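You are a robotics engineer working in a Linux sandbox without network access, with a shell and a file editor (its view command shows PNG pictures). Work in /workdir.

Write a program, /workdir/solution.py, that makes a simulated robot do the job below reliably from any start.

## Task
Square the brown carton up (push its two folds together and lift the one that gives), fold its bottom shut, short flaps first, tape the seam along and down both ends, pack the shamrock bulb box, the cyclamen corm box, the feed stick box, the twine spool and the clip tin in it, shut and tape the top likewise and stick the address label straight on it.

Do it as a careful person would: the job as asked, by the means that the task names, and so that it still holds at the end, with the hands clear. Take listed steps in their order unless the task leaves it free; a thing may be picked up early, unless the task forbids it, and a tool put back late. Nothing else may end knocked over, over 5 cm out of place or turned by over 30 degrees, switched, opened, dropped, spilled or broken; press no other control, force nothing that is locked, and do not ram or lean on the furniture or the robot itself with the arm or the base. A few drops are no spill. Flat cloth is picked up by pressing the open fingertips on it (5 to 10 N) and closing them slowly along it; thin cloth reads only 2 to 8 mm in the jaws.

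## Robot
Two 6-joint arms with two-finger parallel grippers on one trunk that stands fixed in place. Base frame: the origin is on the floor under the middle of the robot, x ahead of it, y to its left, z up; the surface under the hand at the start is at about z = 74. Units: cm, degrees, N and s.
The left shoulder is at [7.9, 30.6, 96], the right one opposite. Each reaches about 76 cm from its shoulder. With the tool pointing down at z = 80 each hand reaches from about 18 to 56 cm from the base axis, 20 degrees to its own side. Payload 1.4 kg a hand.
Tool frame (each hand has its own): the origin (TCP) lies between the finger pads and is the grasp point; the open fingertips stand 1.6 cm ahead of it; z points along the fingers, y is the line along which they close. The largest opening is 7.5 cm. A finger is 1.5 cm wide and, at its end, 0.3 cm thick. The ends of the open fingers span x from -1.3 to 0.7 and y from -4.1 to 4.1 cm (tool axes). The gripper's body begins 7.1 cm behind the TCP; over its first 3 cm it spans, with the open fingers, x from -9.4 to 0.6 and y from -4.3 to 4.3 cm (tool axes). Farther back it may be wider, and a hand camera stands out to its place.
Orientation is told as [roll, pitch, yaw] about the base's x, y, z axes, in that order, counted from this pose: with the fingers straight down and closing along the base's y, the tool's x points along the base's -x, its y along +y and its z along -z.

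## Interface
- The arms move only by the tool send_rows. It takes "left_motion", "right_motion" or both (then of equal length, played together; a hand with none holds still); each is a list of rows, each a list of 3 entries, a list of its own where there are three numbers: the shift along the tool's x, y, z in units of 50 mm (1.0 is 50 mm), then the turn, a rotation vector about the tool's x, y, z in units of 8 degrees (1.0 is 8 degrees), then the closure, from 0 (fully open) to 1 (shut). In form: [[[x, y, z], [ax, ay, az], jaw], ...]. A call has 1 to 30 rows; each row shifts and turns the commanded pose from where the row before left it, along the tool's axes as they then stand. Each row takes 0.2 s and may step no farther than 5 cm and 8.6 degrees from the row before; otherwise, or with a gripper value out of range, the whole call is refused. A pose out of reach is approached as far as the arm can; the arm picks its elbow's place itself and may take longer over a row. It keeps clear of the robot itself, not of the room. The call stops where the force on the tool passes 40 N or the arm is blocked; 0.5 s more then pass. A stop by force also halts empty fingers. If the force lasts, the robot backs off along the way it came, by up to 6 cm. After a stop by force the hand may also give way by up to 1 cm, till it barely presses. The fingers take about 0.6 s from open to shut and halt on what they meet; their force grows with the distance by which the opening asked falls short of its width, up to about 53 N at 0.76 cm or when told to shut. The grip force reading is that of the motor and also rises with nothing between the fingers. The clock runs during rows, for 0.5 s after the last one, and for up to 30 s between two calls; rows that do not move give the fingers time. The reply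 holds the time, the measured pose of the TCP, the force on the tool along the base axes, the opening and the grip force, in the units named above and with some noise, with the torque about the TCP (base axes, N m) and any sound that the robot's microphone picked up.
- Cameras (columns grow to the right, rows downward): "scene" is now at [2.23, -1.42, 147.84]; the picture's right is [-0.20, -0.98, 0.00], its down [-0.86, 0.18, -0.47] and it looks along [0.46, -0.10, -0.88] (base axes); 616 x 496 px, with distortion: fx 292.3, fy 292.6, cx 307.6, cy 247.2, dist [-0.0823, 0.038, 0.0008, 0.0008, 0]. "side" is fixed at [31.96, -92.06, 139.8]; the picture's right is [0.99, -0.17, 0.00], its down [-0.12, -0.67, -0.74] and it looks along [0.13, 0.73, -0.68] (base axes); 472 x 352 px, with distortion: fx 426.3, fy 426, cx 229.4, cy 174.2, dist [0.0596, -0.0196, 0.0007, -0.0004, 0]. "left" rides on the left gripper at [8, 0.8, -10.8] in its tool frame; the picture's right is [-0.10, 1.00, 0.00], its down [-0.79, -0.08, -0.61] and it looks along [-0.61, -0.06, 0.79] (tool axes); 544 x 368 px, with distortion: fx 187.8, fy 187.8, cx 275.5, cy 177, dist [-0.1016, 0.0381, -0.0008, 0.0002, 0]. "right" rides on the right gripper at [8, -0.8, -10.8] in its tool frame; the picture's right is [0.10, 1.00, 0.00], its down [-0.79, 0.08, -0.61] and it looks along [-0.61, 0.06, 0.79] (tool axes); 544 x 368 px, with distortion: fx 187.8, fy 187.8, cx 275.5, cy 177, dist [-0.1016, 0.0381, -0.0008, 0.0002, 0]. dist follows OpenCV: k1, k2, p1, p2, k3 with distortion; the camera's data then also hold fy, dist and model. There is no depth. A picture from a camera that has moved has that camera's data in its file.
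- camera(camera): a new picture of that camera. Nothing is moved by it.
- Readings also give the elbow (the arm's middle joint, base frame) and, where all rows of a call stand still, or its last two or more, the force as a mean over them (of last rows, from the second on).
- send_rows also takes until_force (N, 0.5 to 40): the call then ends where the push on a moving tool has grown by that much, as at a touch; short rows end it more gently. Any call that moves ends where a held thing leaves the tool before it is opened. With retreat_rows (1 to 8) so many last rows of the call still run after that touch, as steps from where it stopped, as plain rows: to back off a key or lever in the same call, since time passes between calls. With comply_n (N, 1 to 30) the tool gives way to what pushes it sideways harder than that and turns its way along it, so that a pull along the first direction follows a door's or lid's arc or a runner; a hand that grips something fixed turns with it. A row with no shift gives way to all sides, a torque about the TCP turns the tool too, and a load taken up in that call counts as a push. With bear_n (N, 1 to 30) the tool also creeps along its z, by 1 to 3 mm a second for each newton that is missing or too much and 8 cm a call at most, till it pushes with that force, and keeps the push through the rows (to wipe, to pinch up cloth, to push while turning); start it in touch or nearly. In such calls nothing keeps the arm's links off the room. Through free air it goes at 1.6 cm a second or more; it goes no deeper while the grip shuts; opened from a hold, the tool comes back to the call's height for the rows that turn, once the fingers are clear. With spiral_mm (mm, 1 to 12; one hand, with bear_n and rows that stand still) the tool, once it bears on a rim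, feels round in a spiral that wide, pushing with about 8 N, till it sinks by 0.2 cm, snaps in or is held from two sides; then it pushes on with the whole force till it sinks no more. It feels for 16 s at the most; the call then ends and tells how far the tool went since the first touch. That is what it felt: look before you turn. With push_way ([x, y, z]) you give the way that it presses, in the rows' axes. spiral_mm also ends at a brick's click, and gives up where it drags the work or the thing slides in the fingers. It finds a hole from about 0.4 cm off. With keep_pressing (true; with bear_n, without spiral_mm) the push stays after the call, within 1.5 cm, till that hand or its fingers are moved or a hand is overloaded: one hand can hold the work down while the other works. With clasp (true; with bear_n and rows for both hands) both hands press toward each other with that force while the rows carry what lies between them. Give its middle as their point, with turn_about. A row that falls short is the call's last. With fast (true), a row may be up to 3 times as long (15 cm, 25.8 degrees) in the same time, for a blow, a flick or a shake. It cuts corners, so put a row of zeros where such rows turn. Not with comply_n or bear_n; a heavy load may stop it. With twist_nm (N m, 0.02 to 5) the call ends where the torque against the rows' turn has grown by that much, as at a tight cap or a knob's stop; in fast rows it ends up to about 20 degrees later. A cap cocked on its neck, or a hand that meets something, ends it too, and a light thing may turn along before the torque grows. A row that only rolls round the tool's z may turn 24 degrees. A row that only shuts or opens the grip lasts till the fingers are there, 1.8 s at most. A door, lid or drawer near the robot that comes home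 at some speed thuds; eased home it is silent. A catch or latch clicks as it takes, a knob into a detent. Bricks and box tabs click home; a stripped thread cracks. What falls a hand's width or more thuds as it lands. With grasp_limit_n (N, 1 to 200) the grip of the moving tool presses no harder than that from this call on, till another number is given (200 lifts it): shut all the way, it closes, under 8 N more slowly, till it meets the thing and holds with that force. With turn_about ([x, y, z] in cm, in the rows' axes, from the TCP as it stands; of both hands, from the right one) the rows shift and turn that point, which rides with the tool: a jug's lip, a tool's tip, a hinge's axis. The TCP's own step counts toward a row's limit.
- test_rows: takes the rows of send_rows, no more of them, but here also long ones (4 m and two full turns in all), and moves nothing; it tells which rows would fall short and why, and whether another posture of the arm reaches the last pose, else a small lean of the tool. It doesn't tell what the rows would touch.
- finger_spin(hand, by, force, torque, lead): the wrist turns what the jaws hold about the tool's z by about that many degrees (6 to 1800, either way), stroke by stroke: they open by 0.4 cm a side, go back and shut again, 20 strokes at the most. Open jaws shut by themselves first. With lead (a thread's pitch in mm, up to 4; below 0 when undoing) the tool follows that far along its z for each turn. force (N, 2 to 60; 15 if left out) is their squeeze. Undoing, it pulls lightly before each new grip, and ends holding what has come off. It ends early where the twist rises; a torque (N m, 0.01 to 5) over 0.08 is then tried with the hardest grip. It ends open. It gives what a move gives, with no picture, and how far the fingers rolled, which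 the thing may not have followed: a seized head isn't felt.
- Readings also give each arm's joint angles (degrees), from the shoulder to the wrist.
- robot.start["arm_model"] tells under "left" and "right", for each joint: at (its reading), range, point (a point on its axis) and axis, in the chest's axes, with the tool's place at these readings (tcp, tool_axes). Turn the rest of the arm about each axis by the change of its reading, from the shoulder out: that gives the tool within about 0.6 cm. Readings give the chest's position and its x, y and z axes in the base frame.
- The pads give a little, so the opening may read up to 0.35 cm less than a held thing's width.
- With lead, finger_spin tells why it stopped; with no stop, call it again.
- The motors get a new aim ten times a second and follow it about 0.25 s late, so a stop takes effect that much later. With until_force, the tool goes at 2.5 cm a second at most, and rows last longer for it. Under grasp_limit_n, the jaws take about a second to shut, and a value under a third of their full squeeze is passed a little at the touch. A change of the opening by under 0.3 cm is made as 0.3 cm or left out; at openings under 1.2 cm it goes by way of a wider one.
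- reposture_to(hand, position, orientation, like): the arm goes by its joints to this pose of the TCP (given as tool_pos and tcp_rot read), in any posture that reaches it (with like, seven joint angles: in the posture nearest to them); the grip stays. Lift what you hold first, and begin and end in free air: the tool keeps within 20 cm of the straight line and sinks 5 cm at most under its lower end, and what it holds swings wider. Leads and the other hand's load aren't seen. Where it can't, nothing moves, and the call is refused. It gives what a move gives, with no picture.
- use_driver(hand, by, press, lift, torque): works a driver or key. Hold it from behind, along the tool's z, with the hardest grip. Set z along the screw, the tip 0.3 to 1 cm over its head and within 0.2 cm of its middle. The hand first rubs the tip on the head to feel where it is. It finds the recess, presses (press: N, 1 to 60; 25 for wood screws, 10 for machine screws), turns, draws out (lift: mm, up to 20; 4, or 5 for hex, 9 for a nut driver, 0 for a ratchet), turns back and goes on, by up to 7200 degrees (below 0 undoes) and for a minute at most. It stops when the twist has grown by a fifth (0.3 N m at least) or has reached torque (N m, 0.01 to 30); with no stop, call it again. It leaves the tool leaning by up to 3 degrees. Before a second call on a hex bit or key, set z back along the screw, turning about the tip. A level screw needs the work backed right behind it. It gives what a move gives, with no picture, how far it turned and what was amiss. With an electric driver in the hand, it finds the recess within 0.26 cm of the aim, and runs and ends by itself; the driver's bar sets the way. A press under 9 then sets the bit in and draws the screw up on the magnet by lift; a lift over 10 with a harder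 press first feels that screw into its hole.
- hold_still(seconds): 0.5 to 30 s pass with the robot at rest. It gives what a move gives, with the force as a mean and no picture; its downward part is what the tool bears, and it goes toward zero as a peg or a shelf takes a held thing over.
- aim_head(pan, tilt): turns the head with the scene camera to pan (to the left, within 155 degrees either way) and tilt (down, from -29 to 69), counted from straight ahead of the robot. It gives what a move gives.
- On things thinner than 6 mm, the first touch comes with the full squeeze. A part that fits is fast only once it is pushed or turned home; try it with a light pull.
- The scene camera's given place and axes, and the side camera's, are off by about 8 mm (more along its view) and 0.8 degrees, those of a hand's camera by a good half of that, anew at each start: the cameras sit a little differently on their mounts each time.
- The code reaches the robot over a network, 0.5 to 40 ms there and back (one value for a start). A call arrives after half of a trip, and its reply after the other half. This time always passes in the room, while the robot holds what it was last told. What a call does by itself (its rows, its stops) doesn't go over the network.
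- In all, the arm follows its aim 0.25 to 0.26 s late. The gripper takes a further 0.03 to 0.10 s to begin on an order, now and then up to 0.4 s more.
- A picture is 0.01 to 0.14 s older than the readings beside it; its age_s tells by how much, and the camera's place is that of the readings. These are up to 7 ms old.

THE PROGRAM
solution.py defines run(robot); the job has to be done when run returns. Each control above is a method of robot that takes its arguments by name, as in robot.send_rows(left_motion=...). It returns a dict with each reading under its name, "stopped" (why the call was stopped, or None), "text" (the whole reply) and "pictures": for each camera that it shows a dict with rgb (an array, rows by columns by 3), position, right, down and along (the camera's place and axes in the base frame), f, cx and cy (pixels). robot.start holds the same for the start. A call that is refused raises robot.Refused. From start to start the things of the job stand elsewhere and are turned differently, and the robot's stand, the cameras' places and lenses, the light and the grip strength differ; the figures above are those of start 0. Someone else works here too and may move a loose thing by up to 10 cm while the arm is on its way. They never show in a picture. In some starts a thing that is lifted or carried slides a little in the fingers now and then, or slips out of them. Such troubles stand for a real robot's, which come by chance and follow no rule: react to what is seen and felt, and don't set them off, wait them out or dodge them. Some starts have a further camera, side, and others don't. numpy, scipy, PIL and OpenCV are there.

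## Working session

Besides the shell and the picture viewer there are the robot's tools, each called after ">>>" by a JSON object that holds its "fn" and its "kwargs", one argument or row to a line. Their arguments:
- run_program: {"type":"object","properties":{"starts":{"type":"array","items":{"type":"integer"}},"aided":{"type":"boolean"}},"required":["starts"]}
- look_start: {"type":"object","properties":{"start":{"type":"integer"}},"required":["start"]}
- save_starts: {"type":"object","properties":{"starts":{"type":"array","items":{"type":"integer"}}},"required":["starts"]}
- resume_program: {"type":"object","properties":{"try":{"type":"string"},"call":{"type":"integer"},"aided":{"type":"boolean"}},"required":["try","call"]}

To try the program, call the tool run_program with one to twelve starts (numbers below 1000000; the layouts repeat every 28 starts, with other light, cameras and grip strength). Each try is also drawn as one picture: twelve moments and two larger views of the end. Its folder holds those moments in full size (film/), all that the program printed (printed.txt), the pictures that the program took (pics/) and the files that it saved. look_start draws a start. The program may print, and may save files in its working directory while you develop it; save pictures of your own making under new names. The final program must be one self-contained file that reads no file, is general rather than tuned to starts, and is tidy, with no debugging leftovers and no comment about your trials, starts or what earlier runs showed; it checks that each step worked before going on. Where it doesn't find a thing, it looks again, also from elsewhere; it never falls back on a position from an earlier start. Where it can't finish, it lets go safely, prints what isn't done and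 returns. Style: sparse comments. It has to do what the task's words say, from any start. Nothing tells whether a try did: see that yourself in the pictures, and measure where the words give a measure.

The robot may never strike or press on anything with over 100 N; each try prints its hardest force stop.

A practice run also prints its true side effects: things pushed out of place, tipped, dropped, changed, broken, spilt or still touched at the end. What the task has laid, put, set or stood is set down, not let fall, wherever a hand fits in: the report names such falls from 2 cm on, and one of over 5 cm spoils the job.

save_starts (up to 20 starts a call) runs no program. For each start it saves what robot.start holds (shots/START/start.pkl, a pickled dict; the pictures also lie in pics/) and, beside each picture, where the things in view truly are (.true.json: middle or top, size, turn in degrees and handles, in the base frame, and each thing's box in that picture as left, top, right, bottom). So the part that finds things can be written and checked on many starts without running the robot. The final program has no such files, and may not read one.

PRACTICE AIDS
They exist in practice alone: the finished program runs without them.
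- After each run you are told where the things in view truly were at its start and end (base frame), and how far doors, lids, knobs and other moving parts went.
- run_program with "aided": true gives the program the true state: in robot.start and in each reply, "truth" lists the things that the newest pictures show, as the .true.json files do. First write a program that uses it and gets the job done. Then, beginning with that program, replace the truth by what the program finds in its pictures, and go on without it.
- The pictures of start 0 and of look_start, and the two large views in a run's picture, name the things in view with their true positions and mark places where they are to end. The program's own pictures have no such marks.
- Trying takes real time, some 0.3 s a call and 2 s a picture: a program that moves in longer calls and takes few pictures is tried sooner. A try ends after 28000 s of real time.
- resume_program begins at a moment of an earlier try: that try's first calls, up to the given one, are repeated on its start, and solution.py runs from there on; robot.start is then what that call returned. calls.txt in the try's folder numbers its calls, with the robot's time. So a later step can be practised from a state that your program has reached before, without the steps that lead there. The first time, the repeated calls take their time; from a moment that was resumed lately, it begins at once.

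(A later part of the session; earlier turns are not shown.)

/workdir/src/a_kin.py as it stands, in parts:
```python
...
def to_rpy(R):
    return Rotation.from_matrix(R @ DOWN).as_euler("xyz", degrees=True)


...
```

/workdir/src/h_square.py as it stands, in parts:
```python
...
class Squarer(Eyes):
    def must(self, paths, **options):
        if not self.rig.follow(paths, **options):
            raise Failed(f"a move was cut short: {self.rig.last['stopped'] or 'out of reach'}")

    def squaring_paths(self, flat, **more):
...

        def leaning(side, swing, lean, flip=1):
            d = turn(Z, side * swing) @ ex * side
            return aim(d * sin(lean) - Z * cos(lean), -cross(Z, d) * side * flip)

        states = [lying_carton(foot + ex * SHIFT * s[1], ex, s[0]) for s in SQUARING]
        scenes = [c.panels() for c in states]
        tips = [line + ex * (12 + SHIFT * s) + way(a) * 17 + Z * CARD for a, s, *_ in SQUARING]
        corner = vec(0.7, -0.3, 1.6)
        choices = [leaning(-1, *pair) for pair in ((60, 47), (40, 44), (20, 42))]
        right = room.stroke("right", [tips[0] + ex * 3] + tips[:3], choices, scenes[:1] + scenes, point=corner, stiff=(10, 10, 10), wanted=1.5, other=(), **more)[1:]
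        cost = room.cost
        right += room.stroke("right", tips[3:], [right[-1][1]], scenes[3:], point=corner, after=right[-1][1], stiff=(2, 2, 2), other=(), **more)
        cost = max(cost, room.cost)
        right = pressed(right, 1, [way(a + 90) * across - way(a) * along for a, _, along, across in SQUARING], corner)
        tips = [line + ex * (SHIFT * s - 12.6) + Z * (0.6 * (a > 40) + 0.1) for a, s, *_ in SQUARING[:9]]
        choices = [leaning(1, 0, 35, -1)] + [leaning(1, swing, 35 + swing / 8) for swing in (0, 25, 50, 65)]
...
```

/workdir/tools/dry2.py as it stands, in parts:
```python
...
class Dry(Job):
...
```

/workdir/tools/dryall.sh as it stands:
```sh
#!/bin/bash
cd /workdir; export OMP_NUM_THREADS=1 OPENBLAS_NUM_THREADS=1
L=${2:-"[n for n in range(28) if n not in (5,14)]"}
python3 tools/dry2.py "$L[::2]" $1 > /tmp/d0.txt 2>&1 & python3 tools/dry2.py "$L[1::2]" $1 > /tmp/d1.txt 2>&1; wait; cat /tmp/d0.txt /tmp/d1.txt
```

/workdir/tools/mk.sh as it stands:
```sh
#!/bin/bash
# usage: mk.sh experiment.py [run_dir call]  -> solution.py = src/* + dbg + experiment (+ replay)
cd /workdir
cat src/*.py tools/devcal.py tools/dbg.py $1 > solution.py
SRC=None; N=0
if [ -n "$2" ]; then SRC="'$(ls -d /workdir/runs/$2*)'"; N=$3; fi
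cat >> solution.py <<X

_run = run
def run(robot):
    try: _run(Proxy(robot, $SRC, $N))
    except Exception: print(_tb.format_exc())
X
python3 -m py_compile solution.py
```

```bash
cd /workdir; sed -i 's/corner = vec(0.7, -0.3, 1.6)/corner = vec(0.7, 0.3, 1.6)/' src/h_square.py; cat tools/dry_more.py; cat >> tools/dry_more.py <<'E'
def _ot(s,left,right,ex,hover):
    s.must({"left":left[:5],"right":[(right[0][0]+ex*3,)]+right[1:5]}); NOTE.append(f"[r{to_rpy(right[0][1])[2]:.0f} l{to_rpy(left[0][1])[2]:.0f}]"); return True
Dry.open_tube=_ot
E
tools/mk.sh exp/job.py 058 47; time tools/dryall.sh 2
```

```text
import warnings; warnings.simplefilter('ignore')
_path=Room.path
def path(s,hand,q0,q1,gap,wanted):
    try: return _path(s,hand,q0,q1,gap,wanted)
    except Failed:
        for q in (q0,q1):
            p,R=chain(hand,q)[2:]; pts=np.vstack([*hand_points(7.5*(1-J.rig.goal[hand][2]))])@R.T+p
            near=sorted((b.distance(pts).min().round(1),k) for k,b in list(s.boxes.items())+[(f'c{i}',b) for i,b in enumerate(J.carton.panels())])[:2]
            print('   path',hand,q.round(),p.round(),round(gap(q),1),[(float(a),b) for a,b in near])
        raise
Room.path=path

def slide(s,there): NOTE.append(f"slide{(there.middle-s.carton.middle)[:2].round()}{bearing(there.axes[:,0])-bearing(s.carton.axes[:,0]):.0f}"); Job.slide(s,there)
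Dry.slide=slide

def drag(s,item):
    r=Job.drag(s,item); NOTE.append(f"drag-{item.name[:2]}{(s.items[item.name].middle-item.middle)[:2].round()}" if r else f"nodrag-{item.name[:2]}"); return r
Dry.drag=drag

def DBG(*a): NOTE.append(str(np.round(a,1)))

_cp=Job.clasp_plan
def cp(s,*a):
    r=_cp(s,*a)
    if r[2]>12 and V:
        for p,R in r[1]['left']: print(p.round(1),R[:,2],solve_arm('left',p,R)[0].round(),s.room.gap('left',p,R,5.6,other=()).round(1))
    return r
Dry.clasp_plan=cp
0: y-26,-26 tw>34,11 cy>49,-4 [r-59 l51] | 4s 
2: y-20,-20 cy>44,6 tw>39,16 [r-67 l18] | 4s 
4: y-17,-17 cl>34,18 [r-61 l50] | 4s 
     1:_ot hitr gun hand 0.6
7: y-19,-19 fe>44,14 cy>56,16 [r-60 l65] | 6s 
9: y-17,-22 sh>29,16 slide[-3.  4.]-17 [r-60 l0] | 5s 
11: y-17,-24 sh>34,28 [r-49 l61] | 4s 
13: y-31,-31 tw>34,6 sh>44,-2 slide[-8.  0.]0 [r-70 l40] | 9s 
     1:squaring_paths costl 19; 1:_ot hitl shamrock 1.0
16: y-21,-27 cy>34,31 [r-60 l65] | 5s 
18: y-18,-18 sh>39,18 slide[-2. -0.]-14 [r-60 l65] | 7s 
20: y-32,-37 sh>29,1 cy>29,14 slide[-3. -1.]-23 [r-60 l50] | 8s 
22: y-26,-32 drag-cy[-4. -3.] cy>44,8 [r-60 l51] | 6s 
24: y-24,-29 sh>26,6 cy>29,28 [r-62 l48] | 5s 
26: y-17,-22 sh>29,16 fe>39,16 [r-60 l50] | 4s 
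1: y-17,-17 sh>29,21 cy>42,16 slide[-4.  0.]0 [r-37 l-18] | 8s 
3: y-19,-19 cy>39,18 [r-58 l67] | 4s 
6: y-28,-28 sh>29,8 cy>44,-6 slide[-1. -0.]-9 [r-50 l10] | 5s 
     1:square reachr 4.8
8: y-17,-17 fe>34,28 slide[-6. -1.]-13 [r-50 l60] | 6s 
10: y-26,-32 cl>36,4 sh>29,24 drag-cy[-6. -5.] cy>39,21 slide[ 5. -1.]35 [r-51 l35] | 14s 
     1:_ot hitr gun roll 0.6
12: y-20,-20 sh>42,26 cy>49,1 [r-59 l65] | 6s 
15: y-17,-17 sh>36,18 slide[-9.  3.]22 [r-60 l-0] | 14s 
17: y-26,-26 sh>29,11 slide[-2. -1.]-15 [r-50 l10] | 5s 
19: y-17,-17 tw>34,18 [r-79 l46] | 6s 
21: y-17,-17 fe>34,21 sh>44,8 slide[-8.  0.]0 [r-81 l30] | 8s 
     1:_ot hitl feeder l 0.3
23: y-17,-17 cy>29,21 slide[-1. -0.]-9 [r-50 l10] | 4s 
25: y-20,-20 cl>34,16 slide[-4.  4.]0 [r-41 l45] | 5s 
27: y-20,-20 [r-59 l67] | 4s 
     1:_ot hitl shamrock 0.3
real	1m28.272s
user	2m37.490s
sys	0m0.135s
```

>>> {"fn": "resume_program", "kwargs": {
  "try": "058_start4",
  "call": 47,
  "aided": true
}}

```text
start 4: the program ran to its end; ended at 277 s after 90 calls; force stops 1, the hardest at 40 N; side effects: parcel is still touched; parcel left bottom is still touched; parcel right bottom is still touched; picture: runs/066_start4/film.png
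truly, at the start (base frame, cm): brown carton middle [49.5, -6.5, 74.2], turned -90.0 degrees; shamrock bulb box middle [50.2, 33.1, 76.0], turned 86.0 degrees; brown carton inside top [45.0, -6.5, 82.8], turned -90.0 degrees; cyclamen corm box middle [58.4, 27.0, 76.0], turned 121.0 degrees; feed stick box middle [41.2, 25.3, 75.2], turned 130.0 degrees; twine spool middle [69.4, 27.5, 75.9], turned 145.0 degrees; clip tin middle [39.6, 13.8, 75.5], turned -174.0 degrees; address label middle [59.0, 14.0, 81.5], turned -90.0 degrees; brown carton front bottom flap middle [40.1, -6.5, 74.2], turned to 0.0 degrees (shut 90.0, open 0.0); brown carton left bottom flap middle [40.5, -3.0, 74.9], turned to 0.0 degrees (shut 90.0, open 0.0); brown carton back bottom flap middle [40.1, -23.5, 75.2], turned to 0.0 degrees (shut 90.0, open 0.0); brown carton left wall middle [49.5, -3.0, 74.9], turned to 2.0 degrees (shut 90.0, open 0.0); brown carton right bottom flap middle [40.5, -27.0, 74.5], turned to -0.0 degrees (shut 90.0, open 0.0); brown carton back wall middle [49.5, -23.5, 75.2], turned to 178.0 degrees (shut 90.0, open 0.0); spider plantlet middle [49.9, 73.3, 79.8], turned 90.0 degrees; brown carton right wall middle [49.5, -27.0, 74.5], turned to 2.0 degrees (shut 90.0, open 0.0)
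truly, at the end (base frame, cm): brown carton middle [49.7, -4.3, 74.5], turned -92.0 degrees; shamrock bulb box middle [50.2, 33.1, 76.0], turned 86.0 degrees; brown carton inside top [45.3, -4.0, 83.2], turned -92.0 degrees; cyclamen corm box middle [58.4, 27.0, 76.0], turned 121.0 degrees; feed stick box middle [41.2, 25.3, 75.2], turned 130.0 degrees; twine spool middle [69.4, 27.5, 75.9], turned 145.0 degrees; clip tin middle [33.5, 18.4, 75.5], turned 6.0 degrees; address label middle [59.0, 14.0, 81.5], turned -90.0 degrees; brown carton right bottom flap middle [40.1, -23.0, 79.7], turned to 2.3 degrees (shut 90.0, open 0.0); brown carton right wall middle [49.0, -23.5, 79.6], turned to 32.8 degrees (shut 90.0, open 0.0); brown carton left bottom flap middle [40.9, 1.1, 79.4], turned to -0.4 degrees (shut 90.0, open 0.0); brown carton left wall middle [49.9, 0.7, 79.3], turned to 32.8 degrees (shut 90.0, open 0.0); brown carton back bottom flap middle [39.9, -18.0, 84.5], turned to -0.7 degrees (shut 90.0, open 0.0); brown carton back wall middle [49.2, -18.4, 84.4], turned to 147.2 degrees (shut 90.0, open 0.0); brown carton front bottom flap middle [40.3, -4.0, 74.6], turned to 1.0 degrees (shut 90.0, open 0.0); brown carton right top flap middle [58.0, -23.8, 79.5], turned to -0.7 degrees (shut 90.0, open 0.0)
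truly, parts that move: brown carton front bottom flap turns from 90 (shut) to 0 (open) degrees: 0 at the start, 0 to 1.3 on the way, 1 at the end; brown carton left bottom flap turns from 90 (shut) to 0 (open) degrees: 0 at the start, -0.4 to 0.7 on the way, -0.4 at the end; brown carton back bottom flap turns from 90 (shut) to 0 (open) degrees: 0 at the start, -0.8 to 0.1 on the way, -0.7 at the end; brown carton left wall turns from 90 (shut) to 0 (open) degrees: 2 at the start, 2 to 41.7 on the way, 32.8 at the end; brown carton right bottom flap turns from 90 (shut) to 0 (open) degrees: -0 at the start, -0.5 to 3 on the way, 2.3 at the end; brown carton back wall turns from 90 (shut) to 0 (open) degrees: 178 at the start, 138.3 to 178 on the way, 147.2 at the end; brown carton right wall turns from 90 (shut) to 0 (open) degrees: 2 at the start, 2 to 41.8 on the way, 32.8 at the end; brown carton left top flap turns from 90 (shut) to 0 (open) degrees: 0 at the start, 0 to 0.6 on the way, 0.6 at the end
```

```bash
cd /workdir; cat > tools/lg.sh <<'E'
#!/bin/bash
# lg.sh [run suffix] : compact log of the last run (live part)
cd /workdir; d=$(ls -d runs/*${1} | tail -1); echo $d
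awk '/======== live/{n=NR} {a[NR]=$0} END{for(i=n+1;i<=NR;i++)print a[i]}' $d/log.txt | sed -E 's/\[ +/[/g; s/ +/ /g; s/\.( |\])/\1/g; s/-0( |\])/0\1/g; s/, /,/g; s/ \([0-9]+ parts,res [0-9.]+\)//' | grep -v "^ *[~^]* *$" | cut -c1-${W:-200}
E
chmod +x tools/lg.sh; tools/lg.sh | grep -v " go<" | head -90
```

```text
runs/066_start4
=== STEP 1 squaring the carton at call 47 clock 105 cpu 0
#50 SEE clip tin by left: [39.3 13.5 75.5] y0 TRUE [39.6,13.8,75.5] y-174.0 t0
#51 116s pick<relay | l p[39.4 13.7 76.3] e[0.1 0.2 0.2] a0 F[-3 0 2] o7.51
#52 119s pick<relay | l p[39.3 13.6 76.1] e[0 0.2 0 ] a0 F[1 0 0] o5.25
#53 120s pick<relay | l p[39.1 13.7 80.6] e[-0.3 0.2 -0.5] a0 F[-1 0 -2] o5.25
#55 128s relay<shift_one | l p[33.6 18.4 76.1] e[0.1 0 0.3] a0 F[1 -1 3] o5.25
#56 129s release<relay | l p[33.6 18.4 76 ] e[0.1 0.1 0.2] a0 F[1 0 1] o6.47
#57 131s relay<shift_one | l p[33.2 18.7 82.8] e[-0.2 0.3 -0.3] a0 F[-1 1 -1] o6.47
#60 SEE square<open_up carton [49.6 -15.6 74.5] way -89.9 shear 2
 carton [49.5 -15 74.8] moved[-0.1 0.6 0.3] turned[0 -1 0] shear 2 flaps [[0,0,0,0],[0,0,0,0]]
#61 144s open_tube<square | l p[45.7 7.8 76.4] e[0 0.1 0.1] a0 F[-1 0 3] o0.0 | r p[45.6 -39 76.5] e[0 -0.2 0.2] a1 F[-1 0 2] o0.0
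#62 146s open_tube<square | l p[45.2 8.1 75.2] e[-0.5 0.4 -0.1] a1 F[-2 2 6] o0.0 | r p[45.1 -38.9 75.1] e[-0.5 -0.1 -0.2] a2 F[-2 -1 4] o0.0
#63 147s open_tube<square | r p[45.4 -38.8 75.4] e[-0.2 0 -0.2] a1 F[0 0 0] o0.0
#64 148s open_tube<square | r p[45.4 -38.5 75.5] e[-0.2 0 -0.3] a0 F[3 -2 -3] o0.0
#65 149s open_tube<square | r p[45.4 -38.1 75.5] e[-0.2 0 -0.3] a0 F[0 -2 0] o0.0
#66 150s open_tube<square | r p[45.5 -37.6 75.6] e[-0.1 0 -0.2] a0 F[0 0 0] o0.0
#67 153s open_tube<square | r p[45.5 -35.7 75.8] e[-0.1 0.1 0 ] a1 F[0 -5 1] o0.0
#68 157s open_tube<square | l p[45.6 7.3 75.5] e[-0.1 -0.4 0.2] a1 F[2 17 3] o0.0 | r p[45.1 -34.9 75.7] e[-0.5 0.9 0 ] a2 F[1 -19 0] o0.0
#69 161s open_tube<square | l p[45.8 7.9 75.3] e[0.1 0.2 0 ] a0 F[0 7 5] o0.0 | r p[45.4 -32 85.3] e[-0.2 0.6 0.1] a2 F[1 -10 2] o0.0
#70 165s open_tube<square | l p[45.9 8 75.3] e[0.2 0.3 0 ] a1 F[0 6 3] o0.0 | r p[45.6 -35.3 76.1] e[0 0.5 0.3] a1 F[0 -4 1] o0.0
#71 168s open_tube<square | l p[45.6 7.8 80 ] e[-0.1 0.1 -0.3] a0 F[-2 1 -3] o0.0 | r p[45.5 -38.8 80.5] e[-0.1 0 -0.3] a1 F[0 0 -2] o0.0
#72 SEE square<open_up carton [49.6 -14.2 74.2] way -90.8 shear 0
 carton [49.1 -13.7 74.9] moved[-0.5 0.5 0.7] turned[0 -1 0] shear 3 flaps [[0,0,0,0],[0,0,0,0]]
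#75 SEE square<open_up carton [49.5 -14.3 74.2] way -90.7 shear 0
 carton [49.1 -13.7 74.9] moved[-0.5 0.5 0.7] turned[0 -1 -1] shear 3 flaps [[0,0,0,0],[0,0,0,0]]
#76 172s open_tube<square | l p[46.2 8.8 76.6] e[0.2 0 0.3] a0 F[0 0 1] o0.0 | r p[45.3 -37.9 76.7] e[-0.1 -0.1 0.3] a0 F[-2 1 2] o0.0
#77 175s open_tube<square | l p[45.5 9 75.1] e[-0.5 0.2 -0.2] a1 F[-3 3 8] o0.0 | r p[44.9 -38 75.1] e[-0.5 -0.2 -0.3] a2 F[-3 0 4] o0.0
#78 176s open_tube<square | r p[45.2 -38 75.4] e[-0.2 -0.2 -0.2] a1 F[-1 1 0] o0.0
#79 177s open_tube<square | r p[45.1 -37.4 75.5] e[-0.3 0 -0.3] a1 F[1 -1 -1] o0.0
#80 178s open_tube<square | r p[45.2 -37 75.7] e[-0.2 -0.1 -0.2] a0 F[0 0 -1] o0.0
#81 179s open_tube<square | r p[45.3 -36.6 75.7] e[-0.1 0 -0.2] a0 F[1 0 -1] o0.0
#82 182s open_tube<square | r p[45.1 -34.5 75.9] e[-0.3 0.3 0 ] a1 F[-2 -2 2] o0.0
#83 186s open_tube<square | l p[45.8 8.4 75.4] e[-0.2 -0.4 0.1] a1 F[1 19 3] o0.0 | r p[45.1 -33.8 76.1] e[-0.4 1 0.3] a3 F[0 -20 1] o0.0
#84 190s open_tube<square | l p[45.8 8.2 75.2] e[-0.3 -0.5 -0.1] a2 F[0 6 5] o0.0 | r p[42.9 -28.3 84.3] e[-2.6 3.2 -0.9] a9 F[-1 -4 -2] o0.0
#85 194s open_tube<square | l p[45.8 8.3 75.3] e[-0.3 -0.5 0 ] a1 F[0 2 2] o0.0 | r p[44.4 -32.6 76.2] e[-1.1 2.2 0.4] a6 F[1 0 2] o0.0
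#86 197s open_tube<square | l p[46 8.7 79.9] e[-0.1 -0.1 -0.4] a1 F[-1 0 0] o0.0 | r p[45.3 -37.5 80.6] e[-0.1 0.3 -0.2] a1 F[-1 0 -2] o0.0
#87 SEE square<open_up carton [49.2 -13.5 75.7] way -90.6 shear 10
 carton [49.1 -13.1 76.1] moved[-0.2 0.4 0.3] turned[0 -1 -1] shear 11 flaps [[0,0,0,0],[0,0,0,0]]
#90 SEE square<open_up carton [49.3 -13.6 75.7] way -90.7 shear 10
 carton [49.1 -13.1 76.1] moved[-0.2 0.5 0.3] turned[0 -1 0] shear 11 flaps [[0,0,0,0],[0,0,0,0]]
#91 201s open_tube<square | l p[45.7 9.3 76.4] e[0 0 0.1] a0 F[0 -1 2] o0.0 | r p[45.1 -37.2 76.6] e[0 0 0.3] a0 F[-1 0 2] o0.0
#92 203s open_tube<square | l p[45.2 9.6 75.2] e[-0.5 0.3 -0.1] a1 F[-5 1 5] o0.0 | r p[44.7 -37.2 75.1] e[-0.5 0 -0.3] a2 F[-3 -1 4] o0.0
#93 205s open_tube<square | r p[45 -37.3 75.3] e[-0.2 -0.1 -0.1] a0 F[-2 1 1] o0.0
#94 206s open_tube<square | r p[45 -36.9 75.4] e[-0.1 -0.1 -0.1] a0 F[1 0 0] o0.0
#95 207s open_tube<square | r p[45 -36.4 75.4] e[-0.2 0 -0.2] a1 F[2 -2 -2] o0.0
#96 208s open_tube<square | r p[45 -35.9 75.4] e[-0.2 0.1 -0.2] a1 F[0 0 -1] o0.0
#97 210s open_tube<square | r p[44.2 -32.7 75.5] e[-0.9 1.6 -0.1] a4 F[-1 0 -1] o0.0
#98 214s open_tube<square | l p[45.6 9.4 79.9] e[-0.1 0.1 -0.4] a1 F[1 0 -2] o0.0 | r p[45 -37.1 80.3] e[-0.1 0.1 -0.3] a1 F[2 -1 -1] o0.0
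#99 SEE square<open_up carton [49.1 -12.1 76.1] way -92.2 shear 12
 carton [49.3 -12.2 76 ] moved[0.2 -0.1 0 ] turned[0 -1 0] shear 11 flaps [[0,0,0,0],[0,0,0,0]]
#102 SEE square<open_up carton [49 -12.2 76.1] way -91.9 shear 12
 carton [49.3 -12.2 76.1] moved[0.3 0 0 ] turned[0 -1 0] shear 11 flaps [[0,0,0,0],[0,0,0,0]]
#103 218s open_tube<square | l p[46.3 10.8 76.3] e[0.1 0 0 ] a0 F[-1 1 0] o0.0 | r p[44.4 -35.8 76.7] e[0 0 0.3] a1 F[-2 0 2] o0.0
#104 220s open_tube<square | l p[45.7 11 75.2] e[-0.4 0.3 -0.1] a1 F[-4 2 7] o0.0 | r p[43.9 -35.8 75.1] e[-0.5 0 -0.3] a1 F[0 -2 2] o0.0
#105 222s open_tube<square | r p[44.2 -35.7 75.4] e[-0.1 0.1 -0.2] a0 F[-2 0 -1] o0.0
#106 223s open_tube<square | r p[44.3 -35.4 75.5] e[-0.1 0 -0.2] a0 F[0 -1 3] o0.0
#107 224s open_tube<square | r p[44.3 -35 75.6] e[-0.1 0 -0.2] a0 F[-2 -1 0] o0.0
#108 225s open_tube<square | r p[44.3 -34.5 75.5] e[-0.1 0.1 -0.3] a0 F[2 -1 0] o0.0
#109 228s open_tube<square | r p[43.8 -32.2 75.6] e[-0.7 0.6 -0.2] a2 F[-1 -4 1] o0.0
#110 231s open_tube<square | l p[45.1 9.4 75.4] e[-1 -1.3 0.1] a4 F[0 15 3] o0.0 | r p[43.7 -31.5 76.2] e[-0.7 1.3 0.4] a4 F[-4 -23 6] o0.0
#111 236s open_tube<square | l p[44 8.1 75.3] e[-2.1 -2.5 0 ] a8 F[0 0 0] o0.0 | r p[41.8 -26 84.3] e[-2.8 3.6 -0.9] a10 F[1 -1 -2] o0.0
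#112 239s open_tube<square | l p[44.4 9 75.2] e[-1.7 -1.8 -0.1] a6 F[-1 1 2] o0.0 | r p[43 -30 76] e[-1.4 2.8 0.2] a7 F[-1 1 2] o0.0
#113 243s open_tube<square | l p[46 10.6 79.8] e[-0.1 -0.1 -0.5] a1 F[4 -1 -3] o0.0 | r p[44.2 -35.6 80.6] e[-0.2 0.2 -0.2] a1 F[0 0 -1] o0.0
#114 SEE square<open_up carton [49.1 -12.8 76.2] way -91.5 shear 13
 carton [49.3 -12.6 76.3] moved[0.2 0.2 0.1] turned[0 -1 -1] shear 13 flaps [[0,1,-1,0],[0,0,0,0]]
#117 SEE square<open_up carton [49.1 -12.7 76.2] way -91.5 shear 13
 carton [49.3 -12.6 76.3] moved[0.2 0.2 0.1] turned[0 -1 -1] shear 13 flaps [[0,1,-1,0],[0,0,0,0]]
#118 247s open_tube<square | l p[46 10.2 76.3] e[0.1 0.2 0 ] a0 F[0 1 1] o0.0 | r p[44.6 -36.3 76.5] e[0 0.2 0.1] a0 F[-1 1 3] o0.0
#119 249s open_tube<square | l p[45.6 10.5 75.1] e[-0.3 0.4 -0.2] a1 F[-1 3 5] o0.0 | r p[44.1 -36.4 75 ] e[-0.6 0.1 -0.3] a1 F[-2 0 4] o0.0
#120 251s open_tube<square | r p[44.4 -36.3 75.4] e[-0.3 0.2 -0.3] a1 F[0 0 -2] o0.0
#121 252s open_tube<square | r p[44.5 -35.9 75.7] e[-0.2 0.2 -0.1] a0 F[1 -1 -1] o0.0
#122 252s open_tube<square | r p[44.5 -35.7 75.7] e[-0.2 0 -0.1] a0 F[1 -1 1] o0.0
#123 253s open_tube<square | r p[44.6 -35.1 75.7] e[-0.1 0.2 -0.1] a0 F[0 -1 0] o0.0
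#124 256s open_tube<square | r p[44 -32 75.7] e[-0.8 1.5 0 ] a4 F[0 -2 0] o0.0
#125 259s open_tube<square | l p[45.8 10.2 79.6] e[-0.1 0.2 -0.7] a1 F[1 0 -1] o0.0 | r p[44.5 -36.1 80.5] e[-0.2 0.4 -0.2] a1 F[0 0 -1] o0.0
#126 SEE square<open_up carton [49.2 -11.8 76.3] way -92.5 shear 14
 carton [49.4 -11.7 76.3] moved[0.2 0.1 0 ] turned[0 -1 -1] shear 13 flaps [[0,1,-1,0],[0,0,0,0]]
#129 SEE square<open_up carton [49.2 -11.7 76.3] way -92.6 shear 14
 carton [49.4 -11.7 76.3] moved[0.2 0.1 0 ] turned[0 -1 -1] shear 13 flaps [[0,1,-1,0],[0,0,0,0]]
#130 264s open_tube<square | l p[46.5 11.2 76.4] e[0.1 0.1 0.1] a0 F[-2 0 1] o0.0 | r p[44.5 -35.1 76.6] e[0.1 0.3 0.3] a0 F[0 -1 3] o0.0
#131 266s open_tube<square | l p[46 11.4 75.1] e[-0.4 0.3 -0.2] a1 F[-4 2 7] o0.0 | r p[43.8 -35.1 75 ] e[-0.6 0.3 -0.3] a2 F[-3 0 4] o0.0
#132 267s open_tube<square | r p[44.3 -35.2 75.4] e[-0.1 0.2 -0.1] a0 F[0 0 0] o0.0
#133 268s open_tube<square | r p[44.4 -35 75.4] e[0 0.1 -0.1] a1 F[1 0 -1] o0.0
#134 269s open_tube<square | r p[44.3 -34.4 75.4] e[-0.1 0.2 -0.1] a1 F[1 0 -2] o0.0
#135 270s open_tube<square | r p[44.3 -34.1 75.3] e[-0.1 0.1 -0.2] a1 F[0 -1 -1] o0.0
#136 273s open_tube<square | r p[43.9 -31.9 75.5] e[-0.6 0.6 -0.1] a2 F[-2 -5 1] o0.0
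 >> #137 stopped in row 15 (left hand): the force on the tool passed its limit at 40 N (the readings are from after the stop); the commanded pose is now the measured one stopped in row 15 (left hand):
#137 277s open_tube<square | l p[44.5 8.8 75.4] e[-1.9 -2.3 0.1] a7 F[0 2 1] o0.0 | r p[43.6 -27.9 78.3] e[-0.9 4.6 2.8] a14 F[0 -2 0] o0.0
Traceback (most recent call last):
```

```bash
cd /workdir && wc -l src/*.py && cat src/h_square.py
```

```text
  142 src/a_kin.py
  211 src/b_rig.py
   44 src/c_shape.py
  146 src/d_plan.py
   98 src/e_things.py
  308 src/f_see.py
  129 src/g_eyes.py
  181 src/h_square.py
   99 src/i_fold.py
  118 src/j_tape.py
  191 src/k_pack.py
   42 src/l_label.py
   89 src/m_job.py
 1798 total


def pressed(poses, jaw, forces, point=TIP):
    forces = np.broadcast_to(forces, (len(poses), 3))
    return [(p, R, jaw, (force, point)) for (p, R), force in zip(poses, forces)]


def spun(z, x, angles=(0, -50, 50, -100, 100)):
    return [aim(z, turn(z, a) @ x) for a in angles]


def moved(a, b):
    return np.linalg.norm(a.middle - b.middle) + 0.2 * np.linalg.norm(rotvec(a.axes.T @ b.axes))


# The tube's angle, the share of its shift, and the push along the right wall and across it.
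SQUARING = [(2, 0, 21, 0), (9, 0, 21, 2), (15, 0, 17, 3.5), (26, 0, 12, 3.5), (36, 0, 10, 3), (47, 0.1, 9, 3), (60, 0.5, 8, 3),
            (75, 1, 9, 3), (90, 1, 10, 3), (105, 1, 10, 2.5), (120, 1, 7, 2.5), (138, 1, 4, 2.5)]
SHIFT = 9


class Squarer(Eyes):
    def must(self, paths, **options):
        if not self.rig.follow(paths, **options):
            raise Failed(f"a move was cut short: {self.rig.last['stopped'] or 'out of reach'}")

    def squaring_paths(self, flat, **more):
        """Both hands' paths, the tube's states, and how hard the hands are put to it."""
        room = self.room
        ex, ey = flat.axes[:, 0], flat.axes[:, 2]
        foot = flat.wall(0)[0] * vec(1, 1, 0) + Z * TABLE - ex
        line = foot - ey * 3

        def way(angle):
            return ex * cos(angle) + Z * sin(angle)

        def leaning(side, swing, lean, flip=1):
            d = turn(Z, side * swing) @ ex * side
            return aim(d * sin(lean) - Z * cos(lean), -cross(Z, d) * side * flip)

        states = [lying_carton(foot + ex * SHIFT * s[1], ex, s[0]) for s in SQUARING]
        scenes = [c.panels() for c in states]
        tips = [line + ex * (12 + SHIFT * s) + way(a) * 17 + Z * CARD for a, s, *_ in SQUARING]
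        corner = vec(0.7, 0.3, 1.6)
        choices = [leaning(-1, *pair) for pair in ((60, 47), (40, 44), (20, 42))]
        right = room.stroke("right", [tips[0] + ex * 3] + tips[:3], choices, scenes[:1] + scenes, point=corner, stiff=(10, 10, 10), wanted=1.5, other=(), **more)[1:]
        cost = room.cost
        right += room.stroke("right", tips[3:], [right[-1][1]], scenes[3:], point=corner, after=right[-1][1], stiff=(2, 2, 2), other=(), **more)
        cost = max(cost, room.cost)
        right = pressed(right, 1, [way(a + 90) * across - way(a) * along for a, _, along, across in SQUARING], corner)
        tips = [line + ex * (SHIFT * s - 12.6) + Z * (0.6 * (a > 40) + 0.1) for a, s, *_ in SQUARING[:9]]
        choices = [leaning(1, 0, 35, -1)] + [leaning(1, swing, 35 + swing / 8) for swing in (0, 25, 50, 65)]
        left = room.stroke("left", tips[:3], choices, scenes, stiff=(20, 20, 20), wanted=1.5, other=(), **more)
        cost = max(cost, room.cost)
        left += room.stroke("left", tips[3:], [left[-1][1]], scenes[3:], after=left[-1][1], other=(), **more)
        left = pressed(left, 1, [ex * (n * cos(a) - 1) - Z * 4 if a < 40 else ex * 6 for a, _, n, _ in SQUARING[:9]])
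        return left, right, states, max(cost, room.cost / 1.5)

    def opening_place(self):
        """The flat carton as it lies or, if the hands lack room there, slid to the nearest place where they have it."""
        flat = self.carton
        best = (self.squaring_paths(flat, skip=("item",))[-1], flat)
        if best[0] < 4:
            return flat
        foot, way = flat.wall(0)[0], bearing(flat.axes[:, 0])
        fixed = [box for key, box in self.room.boxes.items() if not key.startswith(("table", "item"))]
        shifts = product((0, -4, -8, -12), (0, -4, 4), (0, -90 - way, -80 - way))
        for dx, dy, yaw in sorted(shifts, key=lambda d: np.hypot(*d[:2]) + 0.3 * abs(d[2]))[1:]:
            half, there = (lying_carton(foot + vec(dx, dy, 0) * s, heading(way + yaw * s), 2) for s in (0.5, 1))
            points = np.vstack([edge_points(box.corners()[[0, 2, 6, 4]], True, 2) for box in half.panels() + there.panels()])
            if foot[0] + dx > self.table[0] + 7 and points[:, 0].min() > 19 and min(box.distance(points).min() for box in fixed) > 1.2:
                best = min(best, (self.squaring_paths(there, skip=("item",))[-1], there), key=lambda option: option[0])
                if best[0] < 2:
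                    break
        return best[1]

    def slide(self, there):
        """Drags the flat carton under the right hand's open fingertips."""
        flat = self.carton
        tips = [c.wall(0)[0] + c.axes[:, 0] * 10.5 + Z * 1.1 for c in (flat, there)]
        choices = [[aim(c.axes[:, 2] * sin(lean) - Z * cos(lean), -c.axes[:, 2]) for c in (flat, there)] for lean in (15, 30)]
        start, end = self.room.stroke("right", tips, choices, opening=7.5, stiff=(20, 0.5, 20), skip=("table",), other=())
        self.rest("left")
        self.go("right", start[0] + Z * 5, start[1], 0)
        if moved(flat, self.see_carton(free=HANDS)) < 2:
            pull = -Z * 11 + unit(end[0] - start[0]) * 4
            self.must({"right": [start, (*start, 0, (-Z * 11, TIP)), (*start, 0, (pull, TIP)), end, (), (*end, 0, NO_PUSH)]}, step=0.8, spin=2.5)
            self.must({"right": [(end[0] + Z * 6,)]})
            self.see_carton(there, reach=8, free=HANDS)

    def square(self, hover):
        """Pushes the folds together, lifts the right one and folds the tube well past square, so that it stays open."""
        flat = self.carton
        ex = flat.axes[:, 0]
        left, right, states, _ = self.squaring_paths(flat)
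        self.go("left", left[0][0] + Z * 6, left[0][1], 1)
        self.go("right", right[0][0] + ex * 3 + Z * 6, right[0][1], 1)
        if moved(flat, self.see_carton(free=HANDS)) > 0.8:
            return False
        if not self.open_tube(left, right, ex, hover):
            self.see_carton(flat, 10, free=HANDS)
            return False
        self.must({"left": left[5:], "right": right[5:9]}, step=0.7)
        p, R = left[-1][:2]
        self.must({"left": [(p - ex * 2 + Z, R, 1, NO_PUSH), (p - ex * 3 + Z * 4,)]})
        self.carton = states[8]
        self.rest("left")
        self.must({"right": right[9:]}, step=0.6)
        self.rig.wait(2)
        p, R = right[8][:2]
        self.must({"right": right[10:7:-1] + [(p, R, 1, NO_PUSH)]}, step=0.8)
        away = ex * cos(30) + Z * sin(30)
        self.must({"right": [(p + away * 5,), (p + away * 9 + Z * 3,)]}, step=0.6)
        self.see_carton(states[8].but(shear=88.0), 15, free=HANDS)
        return True

    def open_tube(self, left, right, ex, hover):
        """The tube opens only if the right fingertip meets its fold between the two layers, so that height is felt from the table."""
        rig, corner = self.rig, right[0][3][1]
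        p, R = right[0][:2]

        def span():
            (a, A), (b, B) = map(rig.pose, HANDS)
            return np.linalg.norm(a + A @ TIP - b - B @ corner)

        self.must({"left": [(left[0][0] + Z,)], "right": [(p + ex * 3 + Z * 0.5,)]}, step=1.5)
        self.must({"left": [(*left[0][:3], (-Z * 3, TIP))], "right": [(p + ex * 3 - Z * 0.5, R, 1, (-Z * 3, corner))]}, step=0.3)
        level = rig.pose("right")[0][2] + hover
        p = vec(*p[:2], level)
        for gap in (3, 2.6, 2.2, 1.8):
            self.must({"right": [(p + ex * gap, R, 1, NO_PUSH)]}, step=0.3)
            p[2] += 0.7 * (level - rig.pose("right")[0][2])
        self.must({"right": [(p, R, 1, (-ex * 4, corner))]}, step=0.3)
        opened = (p - rig.pose("right")[0]) @ ex < 1.3
        if opened:
            self.must({"left": [(None, None, None, (ex * 3 - Z * 4, TIP)), left[0]], "right": [(p, R, 1, (-ex * 7, corner)), (p, R, 1, right[0][3])]}, step=0.6)
            shut = span()
            self.must({"left": left[1:5], "right": right[1:5]}, step=0.6)
            opened = 1 < shut - span() < 4
            if opened:
                return True
            self.must({"left": [(*left[0][:3], (ex * 5 - Z * 3, TIP))], "right": [(p, R, 1, (-ex * 6, corner))]}, step=0.6)
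        self.must({"left": [(None, None, 1, NO_PUSH), (left[0][0] + Z * 5,)], "right": [(p + ex * 3, R, 1, NO_PUSH), (p + ex * 3 + Z * 5,)]}, step=0.8)
        return False

    def clasp_plan(self, carton, place, way, roll, spot, lift=2.0):
        """Two left fingertips and the shut right ones on the end walls, at the same spot of each; first and last, short of them."""
        room, carton = self.room, carton.but(shear=90.0).on_table()
        yaw = wrap(way - bearing(carton.axes[:, 0]))
        states = [carton] * 2
        for s in np.linspace(0, 1, 7):
            axes = turn(Z, yaw * s) @ carton.axes @ turn(X, roll * s)
            states.append(carton.but(middle=carton.middle + (vec(*place, 0) - carton.middle) * s, axes=axes).on_table(lift))
        states += [states[-1].on_table(-0.2), states[-1].on_table()]
        scenes = [c.panels() for c in states]
        outs = np.r_[3.5, np.zeros(len(states) - 2), 3.5] + (LONG + CARD) / 2
        tips = {h: [c.middle + c.axes @ vec(side * out, *spot) for c, out in zip(states, outs)] for h, side in zip(HANDS, (-1, 1))}
        sides = [(k, sign) for k in (2, 1) for sign in (1, -1) if max(sign * c.axes[2, k] for c in states) < 0.3 and (k == 2 or abs(spot[1]) < 1.6)]
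        choices = [[aim(c.axes[:, 0], c.axes[:, k] * sign) @ turn(Y, 20) for c in states] for k, sign in sides]
        left = room.stroke("left", tips["left"], choices, scenes, opening=5.6, stiff=(30, 0.4, 30), play=30, other=())
        cost, ex = room.cost, carton.axes[:, 0]
        right = room.stroke("right", tips["right"], spun(cross(Z, ex) * 0.7 - ex - Z * 0.5, -Z), scenes, stiff=(0.6, 0.6, 0.3), other=())
        return states, {"left": left, "right": right}, cost + room.cost

    def carry(self, *plan):
        """Takes the carton between both hands, rolls it about its seam and sets it down at a place, with the seam a given way."""
        for _ in range(3):
            states, poses, _ = self.clasp_plan(self.carton, *plan)
            squeeze = np.array([c.axes[:, 0] for c in states[1:-1]]) * 8
            paths = {"left": pressed(poses["left"][1:-1], 0.25, squeeze), "right": pressed(poses["right"][1:-1], 1, -squeeze)}
            for h in HANDS:
                self.go(h, *poses[h][0], paths[h][0][2])
            if moved(self.carton, self.see_carton(free=HANDS)) < 1:
                break
        self.must({h: [paths[h][0][:3]] for h in HANDS}, step=0.7)
        self.must({h: [(None, None, None, (paths[h][0][3][0] * k / 5, TIP)) for k in range(1, 6)] for h in HANDS})
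        self.must({h: paths[h][1:-1] for h in HANDS}, step=1.0, spin=4)
        self.must({h: paths[h][-1:] for h in HANDS}, step=0.5)
        self.must({h: [(None, None, None, (paths[h][-1][3][0] * k / 4, TIP)) for k in (3, 2, 1, 0)] for h in HANDS})
        self.must({h: poses[h][-1:] for h in HANDS}, step=0.8)
        self.see_carton(states[-1], free=HANDS)
```

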